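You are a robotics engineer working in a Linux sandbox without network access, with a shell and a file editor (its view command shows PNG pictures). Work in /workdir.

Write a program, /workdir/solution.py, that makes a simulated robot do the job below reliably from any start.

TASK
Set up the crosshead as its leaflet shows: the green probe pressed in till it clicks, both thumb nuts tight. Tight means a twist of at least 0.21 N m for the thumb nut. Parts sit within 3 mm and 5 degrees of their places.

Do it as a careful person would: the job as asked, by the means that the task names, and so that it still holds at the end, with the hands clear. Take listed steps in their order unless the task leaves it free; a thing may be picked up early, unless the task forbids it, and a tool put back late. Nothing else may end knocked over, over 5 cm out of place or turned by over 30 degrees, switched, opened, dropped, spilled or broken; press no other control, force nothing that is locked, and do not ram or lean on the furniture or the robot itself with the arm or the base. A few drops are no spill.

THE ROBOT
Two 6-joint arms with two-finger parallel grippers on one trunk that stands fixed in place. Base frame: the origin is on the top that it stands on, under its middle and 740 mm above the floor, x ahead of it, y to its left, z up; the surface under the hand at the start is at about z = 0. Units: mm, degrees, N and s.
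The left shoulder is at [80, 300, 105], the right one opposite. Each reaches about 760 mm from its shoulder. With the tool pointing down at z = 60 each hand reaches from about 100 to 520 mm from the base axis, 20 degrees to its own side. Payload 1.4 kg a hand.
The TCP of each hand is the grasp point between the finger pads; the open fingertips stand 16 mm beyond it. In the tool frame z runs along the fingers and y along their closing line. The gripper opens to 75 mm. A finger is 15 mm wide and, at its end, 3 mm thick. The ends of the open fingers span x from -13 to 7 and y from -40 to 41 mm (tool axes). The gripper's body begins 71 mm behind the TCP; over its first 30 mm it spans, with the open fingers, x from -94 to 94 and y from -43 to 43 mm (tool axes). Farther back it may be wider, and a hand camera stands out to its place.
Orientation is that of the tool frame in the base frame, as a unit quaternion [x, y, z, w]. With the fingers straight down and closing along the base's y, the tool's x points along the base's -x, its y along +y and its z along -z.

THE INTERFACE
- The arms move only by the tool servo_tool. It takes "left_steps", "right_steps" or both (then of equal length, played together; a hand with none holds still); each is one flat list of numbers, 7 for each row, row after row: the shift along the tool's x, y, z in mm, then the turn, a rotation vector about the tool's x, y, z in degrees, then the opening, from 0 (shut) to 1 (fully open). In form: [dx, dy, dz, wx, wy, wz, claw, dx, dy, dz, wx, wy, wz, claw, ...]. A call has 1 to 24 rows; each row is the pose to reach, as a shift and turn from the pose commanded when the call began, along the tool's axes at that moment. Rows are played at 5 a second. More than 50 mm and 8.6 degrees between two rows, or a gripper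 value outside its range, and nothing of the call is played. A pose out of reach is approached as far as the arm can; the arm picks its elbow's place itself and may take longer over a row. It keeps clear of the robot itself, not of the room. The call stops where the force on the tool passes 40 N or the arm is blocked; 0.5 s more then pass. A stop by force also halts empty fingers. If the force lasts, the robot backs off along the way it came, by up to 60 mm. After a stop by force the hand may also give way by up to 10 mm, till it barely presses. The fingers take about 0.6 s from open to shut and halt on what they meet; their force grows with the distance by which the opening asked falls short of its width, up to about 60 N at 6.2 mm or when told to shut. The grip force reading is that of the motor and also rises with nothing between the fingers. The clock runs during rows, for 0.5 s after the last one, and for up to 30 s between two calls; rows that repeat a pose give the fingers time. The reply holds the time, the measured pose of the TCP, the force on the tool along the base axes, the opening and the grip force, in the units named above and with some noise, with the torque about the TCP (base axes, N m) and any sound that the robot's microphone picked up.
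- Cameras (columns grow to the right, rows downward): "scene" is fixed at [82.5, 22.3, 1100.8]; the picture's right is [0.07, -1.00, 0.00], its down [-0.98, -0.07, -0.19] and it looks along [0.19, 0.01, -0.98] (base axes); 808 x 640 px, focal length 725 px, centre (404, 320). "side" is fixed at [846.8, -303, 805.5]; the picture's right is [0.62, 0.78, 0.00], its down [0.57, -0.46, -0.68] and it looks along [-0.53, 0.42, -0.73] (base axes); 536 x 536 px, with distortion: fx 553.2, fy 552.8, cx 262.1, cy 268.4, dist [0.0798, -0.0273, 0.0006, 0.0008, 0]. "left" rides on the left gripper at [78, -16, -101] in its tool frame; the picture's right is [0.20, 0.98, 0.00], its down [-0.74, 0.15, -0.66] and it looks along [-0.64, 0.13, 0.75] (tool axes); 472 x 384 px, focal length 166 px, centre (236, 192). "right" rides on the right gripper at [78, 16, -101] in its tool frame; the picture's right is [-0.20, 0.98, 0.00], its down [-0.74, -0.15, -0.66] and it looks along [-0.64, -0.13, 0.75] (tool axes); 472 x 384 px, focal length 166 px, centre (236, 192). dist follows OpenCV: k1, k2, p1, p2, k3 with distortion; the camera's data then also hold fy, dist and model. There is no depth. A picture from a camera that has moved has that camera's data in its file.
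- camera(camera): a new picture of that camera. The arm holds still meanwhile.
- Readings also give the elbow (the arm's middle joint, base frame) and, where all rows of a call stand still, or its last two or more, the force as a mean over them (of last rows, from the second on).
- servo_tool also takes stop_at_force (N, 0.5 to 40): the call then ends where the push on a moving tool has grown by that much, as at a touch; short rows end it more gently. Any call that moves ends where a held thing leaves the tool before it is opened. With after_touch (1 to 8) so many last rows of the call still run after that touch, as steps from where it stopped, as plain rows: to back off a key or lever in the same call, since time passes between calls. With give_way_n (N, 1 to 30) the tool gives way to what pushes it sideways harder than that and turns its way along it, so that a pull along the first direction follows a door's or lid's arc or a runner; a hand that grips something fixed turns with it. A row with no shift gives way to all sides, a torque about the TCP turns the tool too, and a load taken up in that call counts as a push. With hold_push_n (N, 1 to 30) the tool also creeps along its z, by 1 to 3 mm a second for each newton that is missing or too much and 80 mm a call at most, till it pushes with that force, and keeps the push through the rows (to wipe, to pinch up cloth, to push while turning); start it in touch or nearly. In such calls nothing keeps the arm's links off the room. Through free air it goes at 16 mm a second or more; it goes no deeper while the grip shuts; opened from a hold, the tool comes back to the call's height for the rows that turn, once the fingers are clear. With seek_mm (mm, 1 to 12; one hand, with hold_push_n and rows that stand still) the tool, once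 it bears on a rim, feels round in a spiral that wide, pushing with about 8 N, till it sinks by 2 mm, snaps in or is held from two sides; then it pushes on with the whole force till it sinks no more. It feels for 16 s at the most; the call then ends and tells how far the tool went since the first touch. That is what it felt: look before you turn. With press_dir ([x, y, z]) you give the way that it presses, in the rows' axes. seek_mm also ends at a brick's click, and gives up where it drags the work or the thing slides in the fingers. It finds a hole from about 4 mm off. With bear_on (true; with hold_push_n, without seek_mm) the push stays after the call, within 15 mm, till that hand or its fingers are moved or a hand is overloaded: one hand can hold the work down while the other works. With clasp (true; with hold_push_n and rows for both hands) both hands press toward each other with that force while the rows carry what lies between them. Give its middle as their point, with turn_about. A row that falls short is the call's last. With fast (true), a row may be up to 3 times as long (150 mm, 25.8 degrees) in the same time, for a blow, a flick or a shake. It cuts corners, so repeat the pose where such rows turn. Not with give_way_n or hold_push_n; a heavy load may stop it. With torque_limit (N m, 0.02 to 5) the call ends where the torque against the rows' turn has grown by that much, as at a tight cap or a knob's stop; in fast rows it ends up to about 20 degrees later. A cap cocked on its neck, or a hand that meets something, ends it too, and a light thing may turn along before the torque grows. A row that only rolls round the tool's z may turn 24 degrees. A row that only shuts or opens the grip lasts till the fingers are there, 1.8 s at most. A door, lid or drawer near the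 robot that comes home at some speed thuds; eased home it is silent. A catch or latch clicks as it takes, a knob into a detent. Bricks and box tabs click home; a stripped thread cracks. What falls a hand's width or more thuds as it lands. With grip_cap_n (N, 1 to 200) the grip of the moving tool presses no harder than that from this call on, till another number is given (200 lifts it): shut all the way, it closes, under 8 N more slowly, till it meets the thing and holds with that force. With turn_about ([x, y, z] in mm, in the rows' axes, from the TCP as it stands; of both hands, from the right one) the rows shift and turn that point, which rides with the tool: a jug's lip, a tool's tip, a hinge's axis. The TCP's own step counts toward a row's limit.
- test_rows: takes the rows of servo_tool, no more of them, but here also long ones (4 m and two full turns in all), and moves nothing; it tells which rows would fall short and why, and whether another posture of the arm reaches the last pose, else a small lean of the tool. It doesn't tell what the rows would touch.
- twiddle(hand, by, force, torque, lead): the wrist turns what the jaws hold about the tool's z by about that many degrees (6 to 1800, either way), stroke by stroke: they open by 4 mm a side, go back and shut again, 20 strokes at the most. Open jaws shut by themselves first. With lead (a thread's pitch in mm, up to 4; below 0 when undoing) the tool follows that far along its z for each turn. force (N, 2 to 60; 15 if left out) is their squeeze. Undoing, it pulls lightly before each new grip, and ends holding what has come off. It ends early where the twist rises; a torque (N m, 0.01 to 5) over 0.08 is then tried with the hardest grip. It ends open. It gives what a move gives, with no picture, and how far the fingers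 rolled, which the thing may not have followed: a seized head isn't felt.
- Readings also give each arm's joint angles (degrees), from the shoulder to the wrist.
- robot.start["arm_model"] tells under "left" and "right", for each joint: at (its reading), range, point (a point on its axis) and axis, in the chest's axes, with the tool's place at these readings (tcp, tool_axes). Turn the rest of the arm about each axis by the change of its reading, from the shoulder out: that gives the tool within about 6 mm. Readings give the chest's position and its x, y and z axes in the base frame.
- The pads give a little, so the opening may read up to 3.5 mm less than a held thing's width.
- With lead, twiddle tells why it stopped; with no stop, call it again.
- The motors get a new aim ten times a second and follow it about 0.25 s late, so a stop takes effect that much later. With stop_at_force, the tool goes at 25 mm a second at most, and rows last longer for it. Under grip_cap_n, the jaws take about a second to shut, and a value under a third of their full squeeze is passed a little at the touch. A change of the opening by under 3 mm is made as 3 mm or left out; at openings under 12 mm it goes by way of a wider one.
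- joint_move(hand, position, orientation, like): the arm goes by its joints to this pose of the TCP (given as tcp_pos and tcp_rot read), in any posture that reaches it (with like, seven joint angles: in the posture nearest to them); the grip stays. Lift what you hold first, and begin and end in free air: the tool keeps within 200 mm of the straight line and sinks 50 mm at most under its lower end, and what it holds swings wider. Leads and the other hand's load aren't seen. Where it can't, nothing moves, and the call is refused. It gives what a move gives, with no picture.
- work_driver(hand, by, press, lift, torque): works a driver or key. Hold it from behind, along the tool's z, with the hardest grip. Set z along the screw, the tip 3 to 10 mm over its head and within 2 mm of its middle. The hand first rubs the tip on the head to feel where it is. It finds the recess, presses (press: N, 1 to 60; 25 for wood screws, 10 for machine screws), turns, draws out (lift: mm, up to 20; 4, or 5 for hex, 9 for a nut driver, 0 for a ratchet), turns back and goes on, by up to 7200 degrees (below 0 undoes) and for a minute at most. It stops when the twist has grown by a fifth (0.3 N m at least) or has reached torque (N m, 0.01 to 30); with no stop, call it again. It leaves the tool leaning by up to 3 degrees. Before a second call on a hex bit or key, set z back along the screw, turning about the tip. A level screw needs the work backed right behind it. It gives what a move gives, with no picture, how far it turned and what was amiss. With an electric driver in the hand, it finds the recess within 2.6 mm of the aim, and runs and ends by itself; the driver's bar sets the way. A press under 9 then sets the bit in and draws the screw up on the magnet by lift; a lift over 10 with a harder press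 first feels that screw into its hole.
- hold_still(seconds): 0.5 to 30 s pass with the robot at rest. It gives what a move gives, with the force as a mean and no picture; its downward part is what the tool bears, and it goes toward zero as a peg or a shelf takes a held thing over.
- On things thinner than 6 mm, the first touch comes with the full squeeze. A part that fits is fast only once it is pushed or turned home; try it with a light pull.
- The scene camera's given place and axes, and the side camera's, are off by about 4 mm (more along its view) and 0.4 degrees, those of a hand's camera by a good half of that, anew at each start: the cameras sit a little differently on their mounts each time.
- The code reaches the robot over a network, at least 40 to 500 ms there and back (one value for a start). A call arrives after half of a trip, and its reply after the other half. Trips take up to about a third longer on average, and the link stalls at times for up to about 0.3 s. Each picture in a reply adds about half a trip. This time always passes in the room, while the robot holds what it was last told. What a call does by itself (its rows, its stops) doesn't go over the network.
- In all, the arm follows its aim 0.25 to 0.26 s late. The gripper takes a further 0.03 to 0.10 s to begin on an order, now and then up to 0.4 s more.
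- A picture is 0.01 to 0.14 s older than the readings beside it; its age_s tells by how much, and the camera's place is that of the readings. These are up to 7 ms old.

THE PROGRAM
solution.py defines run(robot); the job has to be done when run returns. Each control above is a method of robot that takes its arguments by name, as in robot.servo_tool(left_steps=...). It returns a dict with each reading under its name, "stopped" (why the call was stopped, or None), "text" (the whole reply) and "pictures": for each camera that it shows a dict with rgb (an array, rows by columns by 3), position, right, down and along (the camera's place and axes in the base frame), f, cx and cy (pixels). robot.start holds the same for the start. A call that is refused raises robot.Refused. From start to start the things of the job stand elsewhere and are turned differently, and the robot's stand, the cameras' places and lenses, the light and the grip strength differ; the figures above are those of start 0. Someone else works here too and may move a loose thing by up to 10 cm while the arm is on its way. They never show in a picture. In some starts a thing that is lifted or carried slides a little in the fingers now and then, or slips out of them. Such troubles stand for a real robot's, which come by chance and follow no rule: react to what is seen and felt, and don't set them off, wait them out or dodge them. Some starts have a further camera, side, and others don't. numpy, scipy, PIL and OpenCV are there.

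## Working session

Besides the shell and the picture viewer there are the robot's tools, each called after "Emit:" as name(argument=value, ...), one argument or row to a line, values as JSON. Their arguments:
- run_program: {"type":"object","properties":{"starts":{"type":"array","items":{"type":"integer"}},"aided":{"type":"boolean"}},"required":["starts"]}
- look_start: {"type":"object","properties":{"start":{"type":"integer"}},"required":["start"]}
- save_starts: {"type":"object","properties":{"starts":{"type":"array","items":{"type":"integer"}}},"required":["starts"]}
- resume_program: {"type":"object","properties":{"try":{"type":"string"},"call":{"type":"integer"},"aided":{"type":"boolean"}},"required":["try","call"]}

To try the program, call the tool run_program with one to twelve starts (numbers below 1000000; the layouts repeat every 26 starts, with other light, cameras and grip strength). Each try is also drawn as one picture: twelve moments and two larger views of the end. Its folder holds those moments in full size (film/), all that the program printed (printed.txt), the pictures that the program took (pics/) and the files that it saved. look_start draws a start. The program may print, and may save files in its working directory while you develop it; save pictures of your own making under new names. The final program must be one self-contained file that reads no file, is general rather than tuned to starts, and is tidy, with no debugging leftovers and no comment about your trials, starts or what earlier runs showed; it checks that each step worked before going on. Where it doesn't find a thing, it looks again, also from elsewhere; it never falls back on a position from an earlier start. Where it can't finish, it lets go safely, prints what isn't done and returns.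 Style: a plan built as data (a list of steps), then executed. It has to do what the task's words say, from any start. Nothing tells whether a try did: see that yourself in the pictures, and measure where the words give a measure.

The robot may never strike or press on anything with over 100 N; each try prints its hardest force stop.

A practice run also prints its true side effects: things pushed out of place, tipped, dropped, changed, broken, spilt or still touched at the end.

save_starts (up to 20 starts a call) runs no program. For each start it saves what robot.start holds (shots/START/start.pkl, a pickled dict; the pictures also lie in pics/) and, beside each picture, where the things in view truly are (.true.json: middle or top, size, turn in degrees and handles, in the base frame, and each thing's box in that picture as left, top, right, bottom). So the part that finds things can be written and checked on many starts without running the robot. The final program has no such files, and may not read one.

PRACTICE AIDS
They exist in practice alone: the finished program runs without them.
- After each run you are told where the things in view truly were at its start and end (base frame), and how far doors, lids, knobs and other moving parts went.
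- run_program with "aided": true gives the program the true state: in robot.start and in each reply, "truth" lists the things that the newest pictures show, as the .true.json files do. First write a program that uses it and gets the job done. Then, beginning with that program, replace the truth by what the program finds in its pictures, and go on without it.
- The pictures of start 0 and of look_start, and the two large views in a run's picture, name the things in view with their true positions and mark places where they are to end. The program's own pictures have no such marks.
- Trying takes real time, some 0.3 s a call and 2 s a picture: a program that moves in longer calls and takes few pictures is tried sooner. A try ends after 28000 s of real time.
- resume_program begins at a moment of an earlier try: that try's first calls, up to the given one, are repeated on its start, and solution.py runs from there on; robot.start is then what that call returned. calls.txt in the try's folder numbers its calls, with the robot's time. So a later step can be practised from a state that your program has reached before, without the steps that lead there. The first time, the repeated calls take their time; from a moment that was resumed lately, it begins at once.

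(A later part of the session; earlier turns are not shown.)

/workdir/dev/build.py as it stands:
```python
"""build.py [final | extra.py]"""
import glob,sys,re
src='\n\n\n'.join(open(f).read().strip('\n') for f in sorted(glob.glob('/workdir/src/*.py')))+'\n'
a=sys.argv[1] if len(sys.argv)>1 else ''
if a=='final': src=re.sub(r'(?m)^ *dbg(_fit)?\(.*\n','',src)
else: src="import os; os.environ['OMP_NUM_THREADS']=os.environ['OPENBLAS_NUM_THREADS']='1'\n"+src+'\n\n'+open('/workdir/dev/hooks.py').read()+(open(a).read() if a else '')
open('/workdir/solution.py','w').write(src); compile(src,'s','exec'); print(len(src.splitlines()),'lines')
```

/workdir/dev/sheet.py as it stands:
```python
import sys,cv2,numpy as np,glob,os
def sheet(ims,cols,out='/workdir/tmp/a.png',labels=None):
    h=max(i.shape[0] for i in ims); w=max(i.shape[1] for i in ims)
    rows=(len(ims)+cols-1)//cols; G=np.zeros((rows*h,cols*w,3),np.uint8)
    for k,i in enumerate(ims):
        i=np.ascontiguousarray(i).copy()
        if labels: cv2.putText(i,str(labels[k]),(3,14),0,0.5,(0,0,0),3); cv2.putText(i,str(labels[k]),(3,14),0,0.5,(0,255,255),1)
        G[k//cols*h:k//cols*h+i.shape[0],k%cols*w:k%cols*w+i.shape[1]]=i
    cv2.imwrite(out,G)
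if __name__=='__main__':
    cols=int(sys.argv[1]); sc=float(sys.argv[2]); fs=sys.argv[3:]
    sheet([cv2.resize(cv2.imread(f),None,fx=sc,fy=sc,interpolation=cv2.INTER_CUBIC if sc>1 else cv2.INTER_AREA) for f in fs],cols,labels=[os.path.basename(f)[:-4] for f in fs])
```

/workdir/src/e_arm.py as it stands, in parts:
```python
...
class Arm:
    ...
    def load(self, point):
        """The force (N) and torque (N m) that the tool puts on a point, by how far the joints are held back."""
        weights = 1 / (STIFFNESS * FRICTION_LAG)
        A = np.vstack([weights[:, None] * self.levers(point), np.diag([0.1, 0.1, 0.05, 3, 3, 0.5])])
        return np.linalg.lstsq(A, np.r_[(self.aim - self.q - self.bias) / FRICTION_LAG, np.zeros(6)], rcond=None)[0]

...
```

```bash
cd /workdir; grep -E "TROUBLE|STOPPED| hold |found|examined|RESULT|set down|TRUTH (thumb)|NUT|Error|rake|verified" runs/055_start148/log.txt | cut -c1-160 | grep -v "found .* of 1[0-9]"
```

```text
786 t0 found 1 of 1 ('nut', 0.92, [408.0, -243.0])
791 t1378 examined nut (0.86, [404.0, -242.0, 0.0], 0) (0.48, [410.0, -255.0, 15.0], 114) (0.85, [406.0, -241.0, 14.0], 0)
793 t1382 examined nut (0.77, [407.0, -243.0, 0.0], 0) (0.46, [392.0, -242.0, 15.0], -12) (0.94, [408.0, -239.0, 14.0], 0)
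793 t1382 rake right 177.12 -120.00 -71.50 [ 0.53  0.63 -0.57] [-0.21  0.75  0.63]
806 t1444 found 1 of 1 ('nut', 0.92, [415.0, -259.0])
809 t1456 examined nut (0.84, [410.0, -258.0, 0.0], 0) (0.65, [418.0, -253.0, 15.0], -150) (0.96, [413.0, -256.0, 14.0], 0)
811 t1461 examined nut (0.81, [411.0, -257.0, 0.0], 0) (0.53, [400.0, -266.0, 15.0], 50) (0.93, [413.0, -258.0, 14.0], 0)
811 t1461 rake right 15.75 -120.00 -120.00 [ 0.48  0.52 -0.71] [-0.39  0.85  0.35]
826 t1520 TRUTH thumb nut [ 412. -275.    7.] 180
826 t1520 TRUTH thumb nut [ 325. -133.  148.] 0
826 t1520 found 1 of 1 ('nut', 0.92, [408.0, -272.0])
829 t1532 examined nut (0.84, [402.0, -272.0, 0.0], 0) (0.58, [417.0, -260.0, 15.0], -141) (0.94, [406.0, -270.0, 14.0], 0)
831 t1537 examined nut (0.82, [404.0, -271.0, 0.0], 0) (0.49, [395.0, -282.0, 15.0], 50) (0.98, [406.0, -272.0, 14.0], 0)
831 t1537 rake right 14.89 -150.00 -150.00 [ 0.52  0.24 -0.82] [-0.28  0.95  0.1 ]
844 t1599 found 1 of 1 ('nut', 0.92, [396.0, -278.0])
847 t1610 examined nut (0.85, [391.0, -278.0, 0.0], 0) (0.66, [400.0, -274.0, 15.0], -158) (0.82, [395.0, -276.0, 14.0], 0)
849 t1616 examined nut (0.82, [393.0, -275.0, 0.0], 0) (0.5, [394.0, -267.0, 15.0], -99) (0.94, [395.0, -276.0, 14.0], 0)
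849 t1616 hold nut right 6.65 tilt 152 [2.92 0.   9.54] -110 bank 0.00
864 t1638 TRUTH thumb nut [ 400. -280.   29.] 179
868 t1638 set down [ 303. -360.   15.] -174.95 [99 99 99 99 99 99 99 99 99 99 99 99 99 99 99 99 99 99 99 99 99 99 99 99 99 99 99 99 99]
872 t1655 TRUTH thumb nut [ 311. -365.   37.] 110
883 t1670 hold nut right 10.94 tilt 115 [7.35 0.   6.2 ] 10 bank 0.03
885 t1674 TRUTH thumb nut [ 293. -367.    7.] 0
885 t1674 TROUBLE the nut is not where it was seen
890 t1687 found 1 of 1 ('nut', 1.04, [287.0, -365.0])
893 t1698 examined nut (0.98, [287.0, -362.0, 0.0], 0) (0.5, [285.0, -348.0, 15.0], -83) (0.65, [289.0, -362.0, 14.0], 0)
895 t1702 examined nut (0.98, [286.0, -362.0, 0.0], 0) (0.46, [284.0, -376.0, 15.0], 84) (0.62, [289.0, -361.0, 14.0], 0)
896 t1702 hold nut right 2.80 tilt 15 [-0.32  0.    6.92] -20 20 bank 0.00
907 t1719 TRUTH thumb nut [ 292. -367.   28.] 0
909 t1723 TRUTH thumb nut [ 325. -217.  169.] 0
911 t1725 TRUTH thumb nut [ 325. -216.  161.] 0
916 t1732 TRUTH thumb nut [ 323. -214.  157.] 1
922 t1739 TRUTH thumb nut [ 325. -217.  154.] 0
926 t1744 verified nut 0.89 63 1.02 [0.49 0.18 0.89 0.87]
926 t1744 RESULT 21 None
992 t1884 TRUTH thumb nut [ 325. -217.  148.] 0
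992 t1884 verified nut 0.91 58 1.44 [0.91 0.87 0.82 0.24 0.23]
992 t1884 RESULT 22 None
1100 t2046 RESULT 23 None
1242 t2237 RESULT 24 None
1256 t2260 RESULT 25 None
1258 t2267 RESULT 26 None
```

```bash
cd /workdir; cp -r src src_055; python dev/build.py final; python dev/lint.py; grep -n "dbg\|truth\|open(" solution.py | head; awk 'length>125' solution.py | wc -l
```

```text
2189 lines
unused arg edges eye
long []
dbg 0
1433:    def swing_open(self, heading):
1443:        self.swing_open(heading)
1472:        self.swing_open(self.middle)
0
```

Emit:
run_program(
  starts=[213,214,215,216,217,218,219,220,221,222,223,224],
  aided=false,
)

```text
start 213: the program ran to its end; ended at 1353 s after 934 calls; force stops 0; side effects: none; picture: runs/056_start213/film.png
truly, at the start (base frame, mm): flow sleeve middle [579.0, 511.0, 20.0], turned 124.0 degrees; brass guider middle [398.0, 458.0, 22.0], turned -34.0 degrees; melt ring middle [483.0, 266.0, 8.0], turned 30.0 degrees; die carrier middle [399.0, 358.0, 11.0], turned 118.0 degrees; nosed die middle [511.0, 378.0, 13.0], turned -68.0 degrees; clamp plate middle [211.0, 345.0, 5.0], turned 138.0 degrees; thrust collar middle [159.0, 74.0, 5.0], turned -143.0 degrees; thrust collar middle [464.0, 182.0, 5.0], turned -147.0 degrees; cartridge heater middle [173.0, 161.0, 29.0], turned 29.0 degrees; cartridge heater middle [267.0, -211.0, 29.0], turned -126.0 degrees; cartridge heater middle [283.0, -120.0, 29.0], turned 137.0 degrees; cartridge heater middle [250.0, 91.0, 29.0], turned 158.0 degrees; thumb nut middle [149.0, -225.0, 7.0], turned 67.0 degrees; thumb nut middle [184.0, 225.0, 7.0], turned 139.0 degrees; heat probe middle [329.0, 18.0, 45.0], turned -135.0 degrees; copper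 paste tin middle [293.0, -357.0, 30.0], turned -97.0 degrees
truly, at the end (base frame, mm): flow sleeve middle [318.0, 212.0, 60.0], turned 121.0 degrees; brass guider middle [318.0, 213.0, 90.0], turned -9.0 degrees; melt ring middle [319.0, 213.0, 88.0], turned 75.0 degrees; die carrier middle [319.0, 213.0, 101.0], turned 131.0 degrees; nosed die middle [319.0, 213.0, 117.0], turned -65.0 degrees; clamp plate middle [318.0, 212.0, 126.0], turned -136.0 degrees; thrust collar middle [349.0, 241.0, 136.0], turned -129.0 degrees; thrust collar middle [288.0, 183.0, 135.0], turned 161.0 degrees; cartridge heater middle [318.0, 156.0, 61.0], turned -6.0 degrees; cartridge heater middle [262.0, 212.0, 61.0], turned -121.0 degrees; cartridge heater middle [318.0, 268.0, 61.0], turned 141.0 degrees; cartridge heater middle [374.0, 212.0, 61.0], turned -178.0 degrees; thumb nut middle [348.0, 242.0, 147.0], turned -130.0 degrees; thumb nut middle [288.0, 182.0, 146.0], turned -132.0 degrees; heat probe middle [289.0, 242.0, 69.0], turned -129.0 degrees
The crosshead is set up.

start 214: the program ran to its end; ended at 1757 s after 1081 calls; force stops 0; side effects: none; picture: runs/056_start214/film.png
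truly, at the start (base frame, mm): flow sleeve middle [278.0, -59.0, 20.0], turned 22.0 degrees; brass guider middle [164.0, -105.0, 22.0], turned -130.0 degrees; melt ring middle [413.0, -1.0, 8.0], turned 141.0 degrees; die carrier middle [379.0, 172.0, 11.0], turned 48.0 degrees; nosed die middle [346.0, 58.0, 13.0], turned 62.0 degrees; clamp plate middle [259.0, -361.0, 5.0], turned 22.0 degrees; thrust collar middle [386.0, -341.0, 5.0], turned -93.0 degrees; thrust collar middle [497.0, -43.0, 5.0], turned -73.0 degrees; cartridge heater middle [462.0, -250.0, 29.0], turned -135.0 degrees; cartridge heater middle [487.0, -122.0, 29.0], turned -105.0 degrees; cartridge heater middle [660.0, -359.0, 29.0], turned -143.0 degrees; cartridge heater middle [386.0, -406.0, 29.0], turned 83.0 degrees; thumb nut middle [759.0, -179.0, 7.0], turned -142.0 degrees; thumb nut middle [719.0, -416.0, 7.0], turned 29.0 degrees; heat probe middle [548.0, -166.0, 45.0], turned -45.0 degrees; tooling clipboard middle [244.0, 392.0, 6.0], turned -38.0 degrees
truly, at the end (base frame, mm): flow sleeve middle [353.0, -177.0, 60.0], turned -73.0 degrees; brass guider middle [353.0, -176.0, 90.0], turned 126.0 degrees; melt ring middle [353.0, -176.0, 88.0], turned 76.0 degrees; die carrier middle [353.0, -176.0, 101.0], turned 12.0 degrees; nosed die middle [353.0, -176.0, 117.0], turned -2.0 degrees; clamp plate middle [353.0, -176.0, 126.0], turned -45.0 degrees; thrust collar middle [325.0, -147.0, 136.0], turned -58.0 degrees; thrust collar middle [383.0, -207.0, 135.0], turned -69.0 degrees; cartridge heater middle [410.0, -177.0, 61.0], turned -120.0 degrees; cartridge heater middle [297.0, -176.0, 61.0], turned -51.0 degrees; cartridge heater middle [354.0, -233.0, 61.0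], turned -89.0 degrees; cartridge heater middle [354.0, -121.0, 61.0], turned 169.0 degrees; thumb nut middle [383.0, -207.0, 146.0], turned 77.0 degrees; thumb nut middle [324.0, -147.0, 148.0], turned -56.0 degrees; heat probe middle [324.0, -206.0, 69.0], turned -10.0 degrees
The crosshead is set up.

start 215: the program ran to its end; ended at 1067 s after 832 calls; force stops 0; side effects: none; picture: runs/056_start215/film.png
truly, at the start (base frame, mm): flow sleeve middle [627.0, 348.0, 20.0], turned -162.0 degrees; brass guider middle [431.0, 316.0, 22.0], turned 95.0 degrees; melt ring middle [197.0, 339.0, 8.0], turned -84.0 degrees; die carrier middle [519.0, 297.0, 11.0], turned -89.0 degrees; nosed die middle [340.0, 417.0, 13.0], turned 49.0 degrees; clamp plate middle [81.0, 128.0, 5.0], turned -119.0 degrees; thrust collar middle [264.0, -136.0, 5.0], turned 80.0 degrees; thrust collar middle [251.0, 89.0, 5.0], turned -32.0 degrees; cartridge heater middle [142.0, 23.0, 29.0], turned 156.0 degrees; cartridge heater middle [319.0, -97.0, 29.0], turned -22.0 degrees; cartridge heater middle [304.0, -196.0, 29.0], turned 97.0 degrees; cartridge heater middle [469.0, 111.0, 29.0], turned -125.0 degrees; thumb nut middle [419.0, 95.0, 7.0], turned -112.0 degrees; thumb nut middle [128.0, -81.0, 7.0], turned -95.0 degrees; heat probe middle [329.0, 18.0, 45.0], turned -135.0 degrees; copper paste tin middle [293.0, -357.0, 30.0], turned -97.0 degrees
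truly, at the end (base frame, mm): flow sleeve middle [318.0, 213.0, 60.0], turned -138.0 degrees; brass guider middle [318.0, 212.0, 90.0], turned 140.0 degrees; melt ring middle [318.0, 212.0, 88.0], turned -99.0 degrees; die carrier middle [318.0, 213.0, 101.0], turned -64.0 degrees; nosed die middle [318.0, 212.0, 117.0], turned 53.0 degrees; clamp plate middle [318.0, 211.0, 126.0], turned 44.0 degrees; thrust collar middle [289.0, 182.0, 135.0], turned 104.0 degrees; thrust collar middle [348.0, 241.0, 136.0], turned 6.0 degrees; cartridge heater middle [374.0, 212.0, 61.0], turned -149.0 degrees; cartridge heater middle [318.0, 155.0, 61.0], turned 33.0 degrees; cartridge heater middle [261.0, 212.0, 61.0], turned 103.0 degrees; cartridge heater middle [318.0, 269.0, 61.0], turned 180.0 degrees; thumb nut middle [288.0, 182.0, 146.0], turned 89.0 degrees; thumb nut middle [348.0, 242.0, 148.0], turned 125.0 degrees; heat probe middle [288.0, 242.0, 69.0], turned -129.0 degrees
The crosshead is set up.

start 216: the program ran to its end; ended at 1232 s after 830 calls; force stops 0; side effects: none; picture: runs/056_start216/film.png
truly, at the start (base frame, mm): flow sleeve middle [248.0, 555.0, 20.0], turned -74.0 degrees; brass guider middle [210.0, 346.0, 22.0], turned 109.0 degrees; melt ring middle [292.0, 425.0, 8.0], turned -56.0 degrees; die carrier middle [429.0, 377.0, 11.0], turned -83.0 degrees; nosed die middle [511.0, 430.0, 13.0], turned -15.0 degrees; clamp plate middle [298.0, -120.0, 5.0], turned -110.0 degrees; thrust collar middle [357.0, 89.0, 5.0], turned 27.0 degrees; thrust collar middle [166.0, 280.0, 5.0], turned 177.0 degrees; cartridge heater middle [535.0, 190.0, 29.0], turned 136.0 degrees; cartridge heater middle [400.0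, 105.0, 29.0], turned 62.0 degrees; cartridge heater middle [291.0, 100.0, 29.0], turned -96.0 degrees; cartridge heater middle [248.0, 60.0, 29.0], turned -34.0 degrees; thumb nut middle [310.0, 352.0, 7.0], turned -62.0 degrees; thumb nut middle [448.0, 156.0, 7.0], turned -103.0 degrees; heat probe middle [470.0, 95.0, 45.0], turned -90.0 degrees; crosshead leaflet middle [664.0, 197.0, 133.0], turned -89.0 degrees
truly, at the end (base frame, mm): flow sleeve middle [325.0, 225.0, 60.0], turned 146.0 degrees; brass guider middle [326.0, 225.0, 90.0], turned -50.0 degrees; melt ring middle [326.0, 225.0, 88.0], turned -169.0 degrees; die carrier middle [325.0, 225.0, 101.0], turned -172.0 degrees; nosed die middle [325.0, 225.0, 117.0], turned -104.0 degrees; clamp plate middle [325.0, 225.0, 127.0], turned -89.0 degrees; thrust collar middle [354.0, 529.0, 10.0], turned -88.0 degrees; thrust collar middle [326.0, 183.0, 134.0], turned -126.0 degrees; cartridge heater middle [285.0, 185.0, 61.0], turned 137.0 degrees; cartridge heater middle [285.0, 265.0, 61.0], turned 91.0 degrees; cartridge heater middle [365.0, 185.0, 61.0], turned -77.0 degrees; cartridge heater middle [365.0, 265.0, 61.0], turned 35.0 degrees; thumb nut middle [325.0, 267.0, 147.0], turned -77.0 degrees; thumb nut middle [325.0, 183.0, 146.0], turned 67.0 degrees; heat probe middle [283.0, 225.0, 69.0], turned -60.0 degrees
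The crosshead is set up.

start 217: the program ran to its end; ended at 1255 s after 914 calls; force stops 1, the hardest at 40 N; side effects: none; picture: runs/056_start217/film.png
truly, at the start (base frame, mm): flow sleeve middle [300.0, 284.0, 20.0], turned 17.0 degrees; brass guider middle [165.0, 278.0, 22.0], turned -13.0 degrees; melt ring middle [487.0, 237.0, 8.0], turned -67.0 degrees; die carrier middle [187.0, 367.0, 11.0], turned 101.0 degrees; nosed die middle [332.0, 460.0, 13.0], turned -120.0 degrees; clamp plate middle [293.0, -29.0, 5.0], turned 166.0 degrees; thrust collar middle [414.0, -272.0, 5.0], turned -7.0 degrees; thrust collar middle [580.0, -61.0, 5.0], turned -75.0 degrees; cartridge heater middle [443.0, 98.0, 29.0], turned 3.0 degrees; cartridge heater middle [571.0, -160.0, 29.0], turned -6.0 degrees; cartridge heater middle [575.0, -112.0, 29.0], turned 162.0 degrees; cartridge heater middle [528.0, 51.0, 29.0], turned -7.0 degrees; thumb nut middle [468.0, 142.0, 7.0], turned -64.0 degrees; thumb nut middle [135.0, -41.0, 7.0], turned -26.0 degrees; heat probe middle [470.0, -5.0, 45.0], turned -90.0 degrees; crosshead leaflet middle [664.0, 184.0, 133.0], turned -93.0 degrees
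truly, at the end (base frame, mm): flow sleeve middle [325.0, 125.0, 60.0], turned -73.0 degrees; brass guider middle [325.0, 125.0, 90.0], turned -127.0 degrees; melt ring middle [324.0, 126.0, 88.0], turned -136.0 degrees; die carrier middle [325.0, 126.0, 101.0], turned 112.0 degrees; nosed die middle [325.0, 126.0, 117.0], turned 151.0 degrees; clamp plate middle [325.0, 125.0, 126.0], turned 89.0 degrees; thrust collar middle [326.0, 168.0, 136.0], turned 38.0 degrees; thrust collar middle [325.0, 83.0, 135.0], turned -97.0 degrees; cartridge heater middle [365.0, 165.0, 61.0], turned 63.0 degrees; cartridge heater middle [365.0, 85.0, 61.0], turned 29.0 degrees; cartridge heater middle [285.0, 85.0, 61.0], turned 171.0 degrees; cartridge heater middle [285.0, 165.0, 61.0], turned -17.0 degrees; thumb nut middle [325.0, 83.0, 146.0], turned 171.0 degrees; thumb nut middle [325.0, 167.0, 147.0], turned 164.0 degrees; heat probe middle [283.0, 125.0, 69.0], turned -49.0 degrees
The crosshead is set up.

start 218: the program ran to its end; ended at 1119 s after 820 calls; force stops 0; side effects: none; picture: runs/056_start218/film.png
truly, at the start (base frame, mm): flow sleeve middle [211.0, -85.0, 20.0], turned 60.0 degrees; brass guider middle [178.0, -151.0, 22.0], turned -55.0 degrees; melt ring middle [480.0, -138.0, 8.0], turned -139.0 degrees; die carrier middle [285.0, 33.0, 11.0], turned -80.0 degrees; nosed die middle [397.0, 39.0, 13.0], turned -82.0 degrees; clamp plate middle [258.0, -359.0, 5.0], turned 162.0 degrees; thrust collar middle [495.0, -261.0, 5.0], turned 57.0 degrees; thrust collar middle [471.0, -25.0, 5.0], turned -8.0 degrees; cartridge heater middle [366.0, -9.0, 29.0], turned 171.0 degrees; cartridge heater middle [322.0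, -76.0, 29.0], turned 55.0 degrees; cartridge heater middle [578.0, -463.0, 29.0], turned 1.0 degrees; cartridge heater middle [666.0, -409.0, 29.0], turned 172.0 degrees; thumb nut middle [556.0, -86.0, 7.0], turned -24.0 degrees; thumb nut middle [453.0, -451.0, 7.0], turned 124.0 degrees; heat probe middle [548.0, -166.0, 45.0], turned -45.0 degrees; tooling clipboard middle [244.0, 392.0, 6.0], turned -38.0 degrees
truly, at the end (base frame, mm): flow sleeve middle [353.0, -177.0, 60.0], turned -34.0 degrees; brass guider middle [353.0, -177.0, 90.0], turned -149.0 degrees; melt ring middle [353.0, -177.0, 88.0], turned -164.0 degrees; die carrier middle [353.0, -177.0, 101.0], turned -155.0 degrees; nosed die middle [353.0, -177.0, 117.0], turned -138.0 degrees; clamp plate middle [354.0, -176.0, 126.0], turned -46.0 degrees; thrust collar middle [325.0, -147.0, 136.0], turned 62.0 degrees; thrust collar middle [384.0, -207.0, 135.0], turned -22.0 degrees; cartridge heater middle [354.0, -120.0, 61.0], turned 117.0 degrees; cartridge heater middle [410.0, -177.0, 61.0], turned -60.0 degrees; cartridge heater middle [297.0, -177.0, 61.0], turned 55.0 degrees; cartridge heater middle [354.0, -233.0, 61.0], turned -133.0 degrees; thumb nut middle [383.0, -207.0, 146.0], turned 171.0 degrees; thumb nut middle [324.0, -147.0, 147.0], turned -62.0 degrees; heat probe middle [324.0, -207.0, 69.0], turned -10.0 degrees
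The crosshead is set up.

start 219: the program ran to its end; ended at 1138 s after 859 calls; force stops 0; side effects: none; picture: runs/056_start219/film.png
truly, at the start (base frame, mm): flow sleeve middle [391.0, 186.0, 20.0], turned 139.0 degrees; brass guider middle [474.0, 91.0, 22.0], turned -105.0 degrees; melt ring middle [419.0, 15.0, 8.0], turned -139.0 degrees; die carrier middle [320.0, 53.0, 11.0], turned 53.0 degrees; nosed die middle [161.0, 125.0, 13.0], turned 88.0 degrees; clamp plate middle [307.0, -335.0, 5.0], turned -29.0 degrees; thrust collar middle [144.0, -106.0, 5.0], turned -18.0 degrees; thrust collar middle [619.0, -392.0, 5.0], turned 127.0 degrees; cartridge heater middle [314.0, -441.0, 29.0], turned 56.0 degrees; cartridge heater middle [542.0, -325.0, 29.0], turned -92.0 degrees; cartridge heater middle [196.0, -165.0, 29.0], turned 82.0 degrees; cartridge heater middle [408.0, -400.0, 29.0], turned 142.0 degrees; thumb nut middle [509.0, -254.0, 7.0], turned -163.0 degrees; thumb nut middle [259.0, -442.0, 7.0], turned 95.0 degrees; heat probe middle [470.0, -305.0, 45.0], turned -90.0 degrees; tooling clipboard middle [650.0, 305.0, 6.0], turned -83.0 degrees
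truly, at the end (base frame, mm): flow sleeve middle [325.0, -175.0, 60.0], turned -170.0 degrees; brass guider middle [324.0, -175.0, 90.0], turned -9.0 degrees; melt ring middle [324.0, -175.0, 88.0], turned -99.0 degrees; die carrier middle [324.0, -175.0, 101.0], turned 72.0 degrees; nosed die middle [324.0, -175.0, 117.0], turned 76.0 degrees; clamp plate middle [325.0, -175.0, 126.0], turned 89.0 degrees; thrust collar middle [326.0, -133.0, 136.0], turned -31.0 degrees; thrust collar middle [325.0, -217.0, 135.0], turned 96.0 degrees; cartridge heater middle [365.0, -136.0, 61.0], turned 106.0 degrees; cartridge heater middle [285.0, -215.0, 61.0], turned -82.0 degrees; cartridge heater middle [365.0, -215.0, 61.0], turned 32.0 degrees; cartridge heater middle [285.0, -135.0, 61.0], turned 152.0 degrees; thumb nut middle [325.0, -217.0, 146.0], turned 16.0 degrees; thumb nut middle [325.0, -133.0, 148.0], turned -33.0 degrees; heat probe middle [283.0, -175.0, 69.0], turned -92.0 degrees
The crosshead is set up.

start 220: the program ran to its end; ended at 1090 s after 857 calls; force stops 0; side effects: none; picture: runs/056_start220/film.png
truly, at the start (base frame, mm): flow sleeve middle [473.0, 325.0, 20.0], turned 110.0 degrees; brass guider middle [154.0, 217.0, 22.0], turned -103.0 degrees; melt ring middle [199.0, 312.0, 8.0], turned -151.0 degrees; die carrier middle [462.0, 522.0, 11.0], turned 112.0 degrees; nosed die middle [258.0, 406.0, 13.0], turned 127.0 degrees; clamp plate middle [451.0, 214.0, 5.0], turned -90.0 degrees; thrust collar middle [219.0, 33.0, 5.0], turned 138.0 degrees; thrust collar middle [289.0, -110.0, 5.0], turned -133.0 degrees; cartridge heater middle [359.0, 13.0, 29.0], turned -159.0 degrees; cartridge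 heater middle [222.0, 129.0, 29.0], turned 144.0 degrees; cartridge heater middle [454.0, -137.0, 29.0], turned -154.0 degrees; cartridge heater middle [395.0, 52.0, 29.0], turned 2.0 degrees; thumb nut middle [534.0, 243.0, 7.0], turned 169.0 degrees; thumb nut middle [547.0, 115.0, 7.0], turned -16.0 degrees; heat probe middle [470.0, 95.0, 45.0], turned -90.0 degrees; crosshead leaflet middle [679.0, 225.0, 133.0], turned -90.0 degrees
truly, at the end (base frame, mm): flow sleeve middle [325.0, 225.0, 60.0], turned 11.0 degrees; brass guider middle [325.0, 225.0, 90.0], turned 179.0 degrees; melt ring middle [324.0, 225.0, 88.0], turned 170.0 degrees; die carrier middle [324.0, 226.0, 101.0], turned 13.0 degrees; nosed die middle [325.0, 225.0, 117.0], turned 27.0 degrees; clamp plate middle [325.0, 226.0, 126.0], turned -90.0 degrees; thrust collar middle [325.0, 267.0, 136.0], turned -166.0 degrees; thrust collar middle [325.0, 183.0, 135.0], turned -92.0 degrees; cartridge heater middle [365.0, 185.0, 61.0], turned -138.0 degrees; cartridge heater middle [365.0, 265.0, 61.0], turned -156.0 degrees; cartridge heater middle [285.0, 185.0, 61.0], turned -133.0 degrees; cartridge heater middle [285.0, 265.0, 61.0], turned -8.0 degrees; thumb nut middle [325.0, 267.0, 147.0], turned -82.0 degrees; thumb nut middle [325.0, 183.0, 147.0], turned -177.0 degrees; heat probe middle [283.0, 225.0, 69.0], turned -74.0 degrees
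The crosshead is set up.

start 221: the program ran to its end; ended at 2091 s after 1351 calls; force stops 0; side effects: none; picture: runs/056_start221/film.png
truly, at the start (base frame, mm): flow sleeve middle [233.0, -155.0, 20.0], turned -114.0 degrees; brass guider middle [132.0, 81.0, 22.0], turned 146.0 degrees; melt ring middle [140.0, -20.0, 8.0], turned 116.0 degrees; die carrier middle [213.0, 194.0, 11.0], turned 178.0 degrees; nosed die middle [205.0, 120.0, 13.0], turned -56.0 degrees; clamp plate middle [667.0, 35.0, 5.0], turned -7.0 degrees; thrust collar middle [359.0, -112.0, 5.0], turned 93.0 degrees; thrust collar middle [376.0, 148.0, 5.0], turned 19.0 degrees; cartridge heater middle [491.0, -47.0, 29.0], turned 109.0 degrees; cartridge heater middle [288.0, 247.0, 29.0], turned -133.0 degrees; cartridge heater middle [661.0, 284.0, 29.0], turned -143.0 degrees; cartridge heater middle [784.0, 238.0, 29.0], turned -40.0 degrees; thumb nut middle [463.0, -155.0, 7.0], turned -62.0 degrees; thumb nut middle [466.0, -93.0, 7.0], turned -150.0 degrees; heat probe middle [505.0, 170.0, 45.0], turned 0.0 degrees; crosshead leaflet middle [409.0, 381.0, 133.0], turned 1.0 degrees
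truly, at the end (base frame, mm): flow sleeve middle [375.0, 25.0, 60.0], turned -44.0 degrees; brass guider middle [374.0, 25.0, 90.0], turned -144.0 degrees; melt ring middle [374.0, 26.0, 88.0], turned -175.0 degrees; die carrier middle [374.0, 26.0, 101.0], turned 168.0 degrees; nosed die middle [374.0, 26.0, 117.0], turned -37.0 degrees; clamp plate middle [374.0, 26.0, 126.0], turned 0.0 degrees; thrust collar middle [332.0, 26.0, 136.0], turned 118.0 degrees; thrust collar middle [417.0, 25.0, 135.0], turned 47.0 degrees; cartridge heater middle [335.0, -15.0, 61.0], turned 158.0 degrees; cartridge heater middle [335.0, 65.0, 61.0], turned 138.0 degrees; cartridge heater middle [415.0, 65.0, 61.0], turned 127.0 degrees; cartridge heater middle [415.0, -15.0, 61.0], turned -123.0 degrees; thumb nut middle [333.0, 25.0, 147.0], turned 66.0 degrees; thumb nut middle [417.0, 25.0, 146.0], turned 90.0 degrees; heat probe middle [375.0, -17.0, 69.0], turned -71.0 degrees
The crosshead is set up.

start 222: the program ran to its end; ended at 812 s after 650 calls; force stops 1, the hardest at 40 N; side effects: none; picture: runs/056_start222/film.png
truly, at the start (base frame, mm): flow sleeve middle [295.0, -17.0, 20.0], turned 119.0 degrees; brass guider middle [432.0, -279.0, 22.0], turned 151.0 degrees; melt ring middle [415.0, -56.0, 8.0], turned 131.0 degrees; die carrier middle [175.0, -89.0, 11.0], turned 118.0 degrees; nosed die middle [275.0, 85.0, 13.0], turned -7.0 degrees; clamp plate middle [188.0, -228.0, 5.0], turned -141.0 degrees; thrust collar middle [462.0, -423.0, 5.0], turned 121.0 degrees; thrust collar middle [559.0, -103.0, 5.0], turned 36.0 degrees; cartridge heater middle [482.0, -263.0, 29.0], turned 32.0 degrees; cartridge heater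 middle [350.0, -311.0, 29.0], turned -4.0 degrees; cartridge heater middle [567.0, -364.0, 29.0], turned 95.0 degrees; cartridge heater middle [765.0, -161.0, 29.0], turned 108.0 degrees; thumb nut middle [463.0, -107.0, 7.0], turned 41.0 degrees; thumb nut middle [616.0, -143.0, 7.0], turned -91.0 degrees; heat probe middle [548.0, -166.0, 45.0], turned -45.0 degrees; tooling clipboard middle [244.0, 392.0, 6.0], turned -38.0 degrees
truly, at the end (base frame, mm): flow sleeve middle [354.0, -176.0, 60.0], turned 23.0 degrees; brass guider middle [353.0, -176.0, 90.0], turned 90.0 degrees; melt ring middle [354.0, -175.0, 88.0], turned 1.0 degrees; die carrier middle [354.0, -175.0, 101.0], turned 27.0 degrees; nosed die middle [354.0, -174.0, 117.0], turned -99.0 degrees; clamp plate middle [195.0, -277.0, 5.0], turned -145.0 degrees; thrust collar middle [462.0, -423.0, 5.0], turned 121.0 degrees; thrust collar middle [559.0, -103.0, 5.0], turned 36.0 degrees; cartridge heater middle [411.0, -177.0, 61.0], turned 57.0 degrees; cartridge heater middle [354.0, -121.0, 61.0], turned 61.0 degrees; cartridge heater middle [297.0, -177.0, 61.0], turned 140.0 degrees; cartridge heater middle [354.0, -233.0, 61.0], turned -107.0 degrees; thumb nut middle [463.0, -107.0, 7.0], turned 41.0 degrees; thumb nut middle [616.0, -143.0, 7.0], turned -91.0 degrees; heat probe middle [324.0, -207.0, 69.0], turned -10.0 degrees
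Stopped: the right hand was held back. Not done: fit the plate, fit the collar, fit the collar, fit the nut, run the nut down, fit the nut, run the nut down, tighten the nut, tighten the nut, tighten the nut, clear the hands.

start 223: the program ran to its end; ended at 1356 s after 954 calls; force stops 0; side effects: none; picture: runs/056_start223/film.png
truly, at the start (base frame, mm): flow sleeve middle [485.0, 170.0, 20.0], turned -103.0 degrees; brass guider middle [179.0, 184.0, 22.0], turned -26.0 degrees; melt ring middle [397.0, -15.0, 8.0], turned 115.0 degrees; die carrier middle [476.0, 315.0, 11.0], turned 155.0 degrees; nosed die middle [370.0, 282.0, 13.0], turned -22.0 degrees; clamp plate middle [287.0, -193.0, 5.0], turned 2.0 degrees; thrust collar middle [257.0, -133.0, 5.0], turned -134.0 degrees; thrust collar middle [304.0, -43.0, 5.0], turned -10.0 degrees; cartridge heater middle [439.0, 48.0, 29.0], turned -92.0 degrees; cartridge heater middle [99.0, 79.0, 29.0], turned -72.0 degrees; cartridge heater middle [540.0, -18.0, 29.0], turned -100.0 degrees; cartridge heater middle [605.0, -245.0, 29.0], turned 90.0 degrees; thumb nut middle [624.0, -177.0, 7.0], turned -72.0 degrees; thumb nut middle [239.0, 6.0, 7.0], turned 153.0 degrees; heat probe middle [470.0, -5.0, 45.0], turned -90.0 degrees; crosshead leaflet middle [685.0, 141.0, 133.0], turned -91.0 degrees
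truly, at the end (base frame, mm): flow sleeve middle [325.0, 125.0, 60.0], turned -179.0 degrees; brass guider middle [325.0, 125.0, 90.0], turned -127.0 degrees; melt ring middle [325.0, 126.0, 88.0], turned -176.0 degrees; die carrier middle [324.0, 125.0, 101.0], turned 85.0 degrees; nosed die middle [325.0, 125.0, 117.0], turned -81.0 degrees; clamp plate middle [325.0, 124.0, 126.0], turned 89.0 degrees; thrust collar middle [325.0, 83.0, 135.0], turned -109.0 degrees; thrust collar middle [326.0, 167.0, 136.0], turned 19.0 degrees; cartridge heater middle [365.0, 85.0, 61.0], turned -63.0 degrees; cartridge heater middle [365.0, 165.0, 61.0], turned -21.0 degrees; cartridge heater middle [285.0, 165.0, 61.0], turned -88.0 degrees; cartridge heater middle [285.0, 85.0, 61.0], turned 119.0 degrees; thumb nut middle [325.0, 83.0, 146.0], turned 131.0 degrees; thumb nut middle [325.0, 167.0, 147.0], turned -58.0 degrees; heat probe middle [283.0, 125.0, 69.0], turned -48.0 degrees
The crosshead is set up.

start 224: the program ran to its end; ended at 1133 s after 915 calls; force stops 0; side effects: none; picture: runs/056_start224/film.png
truly, at the start (base frame, mm): flow sleeve middle [273.0, 301.0, 20.0], turned -73.0 degrees; brass guider middle [347.0, 344.0, 22.0], turned 81.0 degrees; melt ring middle [456.0, 112.0, 8.0], turned 178.0 degrees; die carrier middle [213.0, 389.0, 11.0], turned 49.0 degrees; nosed die middle [492.0, 238.0, 13.0], turned 168.0 degrees; clamp plate middle [100.0, 3.0, 5.0], turned -107.0 degrees; thrust collar middle [430.0, 253.0, 5.0], turned -86.0 degrees; thrust collar middle [385.0, -94.0, 5.0], turned 69.0 degrees; cartridge heater middle [301.0, 32.0, 29.0], turned -76.0 degrees; cartridge heater middle [531.0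, -179.0, 29.0], turned 66.0 degrees; cartridge heater middle [196.0, 22.0, 29.0], turned 174.0 degrees; cartridge heater middle [474.0, 32.0, 29.0], turned -135.0 degrees; thumb nut middle [276.0, -103.0, 7.0], turned 67.0 degrees; thumb nut middle [288.0, -23.0, 7.0], turned 93.0 degrees; heat probe middle [470.0, -5.0, 45.0], turned -90.0 degrees; crosshead leaflet middle [678.0, 203.0, 133.0], turned -89.0 degrees
truly, at the end (base frame, mm): flow sleeve middle [325.0, 125.0, 60.0], turned -173.0 degrees; brass guider middle [325.0, 125.0, 90.0], turned -18.0 degrees; melt ring middle [324.0, 125.0, 88.0], turned 88.0 degrees; die carrier middle [324.0, 125.0, 101.0], turned -84.0 degrees; nosed die middle [324.0, 125.0, 117.0], turned 117.0 degrees; clamp plate middle [325.0, 126.0, 126.0], turned -91.0 degrees; thrust collar middle [326.0, 168.0, 136.0], turned -98.0 degrees; thrust collar middle [325.0, 83.0, 135.0], turned 71.0 degrees; cartridge heater middle [365.0, 85.0, 61.0], turned -27.0 degrees; cartridge heater middle [285.0, 85.0, 61.0], turned 75.0 degrees; cartridge heater middle [365.0, 165.0, 61.0], turned -94.0 degrees; cartridge heater middle [285.0, 165.0, 61.0], turned -56.0 degrees; thumb nut middle [325.0, 83.0, 146.0], turned -87.0 degrees; thumb nut middle [325.0, 167.0, 147.0], turned -105.0 degrees; heat probe middle [283.0, 125.0, 69.0], turned -45.0 degrees
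The crosshead is set up.
```

```bash
cd /workdir; ls runs/056_start216 runs/056_start216/film; ls runs/056_start216/pics | wc -l; ls runs/056_start222/pics | tail -n 70 | grep png | tr '\n' ' '; tail -n 150 runs/056_start222/calls.txt | awk '{printf "%s:%s:%s ",$1,$2,substr($4,1,3)}'
```

```text
runs/056_start216:
calls.txt
film
film.png
pics
printed.txt
solution.py

runs/056_start216/film:
00_0s.png
01_43s.png
02_83s.png
03_142s.png
04_195s.png
05_304s.png
06_421s.png
07_610s.png
08_715s.png
09_883s.png
10_1033s.png
11_1232s.png
290
313_right.png 319_right.png 322_right.png 324_right.png 332_right.png 336_right.png 338_right.png 341_right.png 347_right.png 349_right.png 351_right.png 357_right.png 361_right.png 364_right.png 463_left.png 465_left.png 479_scene.png 487_left.png 489_left.png 496_scene.png 509_right.png 519_scene.png 532_right.png 541_scene.png 555_right.png 564_scene.png 578_right.png 587_scene.png 601_right.png 610_scene.png 624_right.png 633_scene.png 653_scene.png 674_scene.png 689_right.png 501:615.5:tes 502:615.6:tes 503:615.7:tes 504:616.0:tes 505:616.2:tes 506:616.3:tes 507:621.4:ser 508:626.0:ser 509:626.1:cam 510:627.7:ser 511:628.7:ser 512:629.8:ser 513:630.8:ser 514:631.8:ser 515:633.9:ser 516:638.5:ser 517:643.6:ser 518:643.7:cam 519:644.5:tes 520:644.7:tes 521:644.9:tes 522:645.0:tes 523:645.1:tes 524:645.4:tes 525:645.5:tes 526:645.6:tes 527:645.8:tes 528:645.9:tes 529:646.0:tes 530:651.1:ser 531:655.8:ser 532:655.9:cam 533:657.7:ser 534:658.8:ser 535:659.8:ser 536:660.8:ser 537:662.0:ser 538:664.1:ser 539:668.5:ser 540:673.6:ser 541:673.7:cam 542:674.5:tes 543:674.8:tes 544:674.9:tes 545:675.0:tes 546:675.1:tes 547:675.4:tes 548:675.5:tes 549:675.7:tes 550:675.8:tes 551:675.9:tes 552:676.1:tes 553:681.1:ser 554:685.8:ser 555:685.9:cam 556:687.5:ser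 557:688.5:ser 558:689.6:ser 559:690.6:ser 560:691.6:ser 561:693.7:ser 562:698.4:ser 563:703.4:ser 564:703.5:cam 565:704.3:tes 566:704.5:tes 567:704.6:tes 568:704.8:tes 569:704.9:tes 570:705.2:tes 571:705.3:tes 572:705.5:tes 573:705.6:tes 574:705.7:tes 575:705.8:tes 576:710.9:ser 577:715.6:ser 578:715.7:cam 579:717.5:ser 580:718.5:ser 581:719.6:ser 582:720.6:ser 583:721.7:ser 584:723.5:ser 585:728.2:ser 586:733.2:ser 587:733.6:cam 588:734.3:tes 589:734.5:tes 590:734.8:tes 591:734.9:tes 592:735.0:tes 593:735.3:tes 594:735.4:tes 595:735.5:tes 596:735.6:tes 597:735.8:tes 598:735.9:tes 599:741.0:ser 600:745.5:ser 601:746.6:ser 602:748.4:ser 603:749.3:joi 604:753.7:ser 605:754.6:joi 606:759.6:ser 607:759.8:cam 608:760.5:tes 609:760.8:tes 610:760.9:tes 611:761.0:tes 612:761.1:tes 613:761.4:tes 614:761.5:tes 615:761.6:tes 616:761.8:tes 617:761.9:tes 618:762.0:tes 619:762.2:tes 620:767.2:ser 621:771.8:ser 622:772.8:ser 623:774.5:ser 624:775.3:joi 625:779.8:ser 626:780.7:joi 627:785.7:ser 628:785.8:cam 629:786.6:tes 630:786.8:tes 631:786.9:tes 632:787.0:tes 633:787.2:tes 634:787.4:tes 635:787.6:tes 636:787.7:tes 637:787.8:tes 638:788.0:tes 639:788.1:tes 640:788.2:tes 641:793.3:ser 642:797.9:ser 643:798.0:cam 644:799.9:ser 645:800.8:ser 646:801.9:ser 647:803.7:ser 648:804.6:joi 649:810.2:ser 650:812.0:ser 
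```

View /workdir/runs/056_start216/film.png

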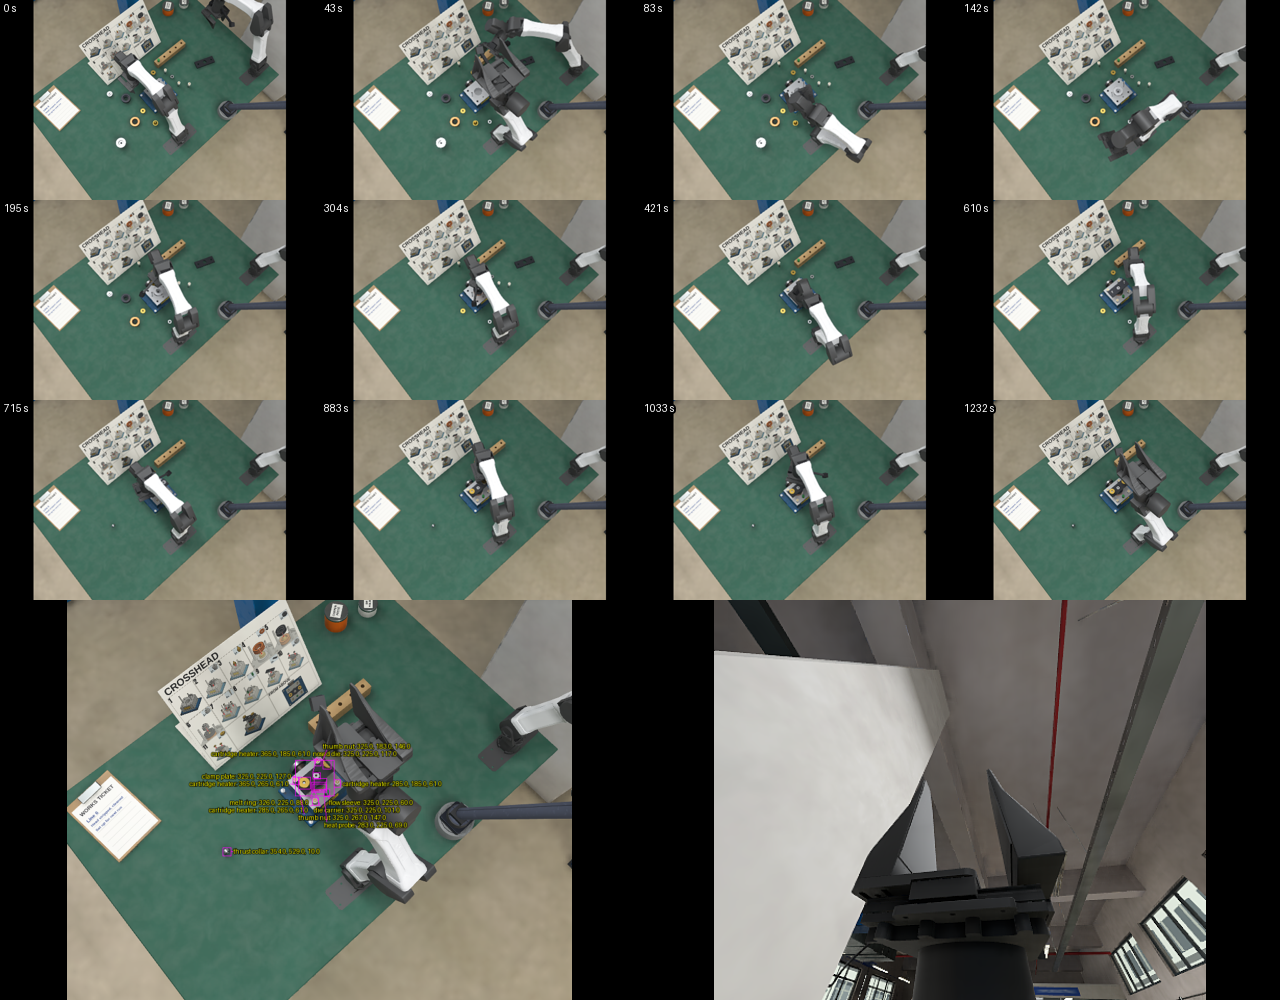

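```bash
cd /workdir; python - <<'E'
import glob,json,os
fs=sorted(glob.glob('runs/056_start216/pics/*.png'))
print([os.path.basename(f)[:-4] for f in fs][-62:])
print(json.load(open(fs[-5][:-3]+'json')))
E
awk '$2>600 && $2<760' runs/056_start216/calls.txt | awk '{printf "%s:%s:%s ",$1,$2,substr($4,1,3)}'
```

```text
['328_left', '330_left', '338_left', '342_left', '344_left', '346_left', '353_left', '356_left', '358_left', '366_left', '371_left', '373_left', '392_right', '394_right', '400_right', '405_right', '418_left', '420_left', '427_left', '431_left', '433_left', '441_left', '445_left', '447_left', '449_left', '456_left', '458_left', '460_left', '469_left', '473_left', '479_left', '482_left', '488_left', '490_left', '492_left', '501_left', '505_left', '508_left', '511_left', '518_left', '520_left', '522_left', '528_left', '534_left', '538_left', '540_left', '608_left', '610_left', '612_left', '620_left', '622_left', '624_left', '629_left', '635_left', '642_left', '648_left', '652_left', '654_left', '718_left', '720_left', '803_left', '871_left']
{'position': [235.6, 213.1, 272.1], 'right': [0.238, 0.971, -0.0262], 'down': [0.6461, -0.1381, 0.7507], 'along': [0.7251, -0.1957, -0.6602], 'f': 165.6, 'cx': 236.0, 'cy': 192.0, 'age_s': 0.067}
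403:605.9:ser 404:606.1:cam 405:608.1:ser 406:608.3:cam 407:609.8:ser 408:610.9:ser 409:611.8:ser 410:612.9:ser 411:614.2:ser 412:614.4:cam 413:618.0:ser 414:618.2:cam 415:619.8:ser 416:620.0:cam 417:621.0:ser 418:622.0:ser 419:622.9:ser 420:624.4:ser 421:625.7:ser 422:627.0:ser 423:628.3:ser 424:629.7:ser 425:629.9:cam 426:631.3:ser 427:632.5:ser 428:634.1:ser 429:634.4:cam 430:635.1:tes 431:635.3:tes 432:637.3:tes 433:637.5:tes 434:641.0:ser 435:641.2:cam 436:643.3:ser 437:643.5:cam 438:644.8:ser 439:646.1:ser 440:647.0:ser 441:648.1:ser 442:649.5:ser 443:649.6:cam 444:653.9:ser 445:654.1:cam 446:655.7:ser 447:656.0:cam 448:657.0:ser 449:657.9:ser 450:658.9:ser 451:660.4:ser 452:661.5:ser 453:663.0:ser 454:664.3:ser 455:665.6:ser 456:665.8:cam 457:667.3:ser 458:668.4:ser 459:670.1:ser 460:670.4:cam 461:671.3:tes 462:675.9:ser 463:676.1:cam 464:678.3:ser 465:678.5:cam 466:679.8:ser 467:680.7:ser 468:681.9:ser 469:682.8:ser 470:684.6:ser 471:685.9:ser 472:686.1:cam 473:689.2:ser 474:689.4:cam 475:691.1:ser 476:691.3:cam 477:692.5:ser 478:693.4:ser 479:694.4:ser 480:695.9:ser 481:697.2:ser 482:697.4:cam 483:698.5:ser 484:699.5:ser 485:700.4:ser 486:701.9:ser 487:703.2:ser 488:703.4:cam 489:704.9:ser 490:706.0:ser 491:707.4:ser 492:707.5:cam 493:709.5:ser 494:709.7:cam 495:712.1:ser 496:713.0:ser 497:714.6:ser 498:716.3:ser 499:720.0:ser 500:721.1:ser 501:723.3:ser 502:724.1:ser 503:726.0:ser 504:728.9:ser 505:730.0:ser 506:732.1:ser 507:733.0:ser 508:733.9:ser 509:735.9:ser 510:738.6:ser 511:739.7:ser 512:741.8:ser 513:743.9:ser 514:746.6:ser 515:747.7:ser 516:750.0:ser 517:752.0:ser 518:754.7:ser 519:755.8:ser 520:757.9:ser 521:758.8:ser 
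```

```bash
cd /workdir/runs/056_start216/pics; python ../../../dev/sheet.py 4 0.85 456_left.png 458_left.png 460_left.png 469_left.png 473_left.png 488_left.png 490_left.png 492_left.png 501_left.png 505_left.png 520_left.png 522_left.png
```

```text
(no output)
```

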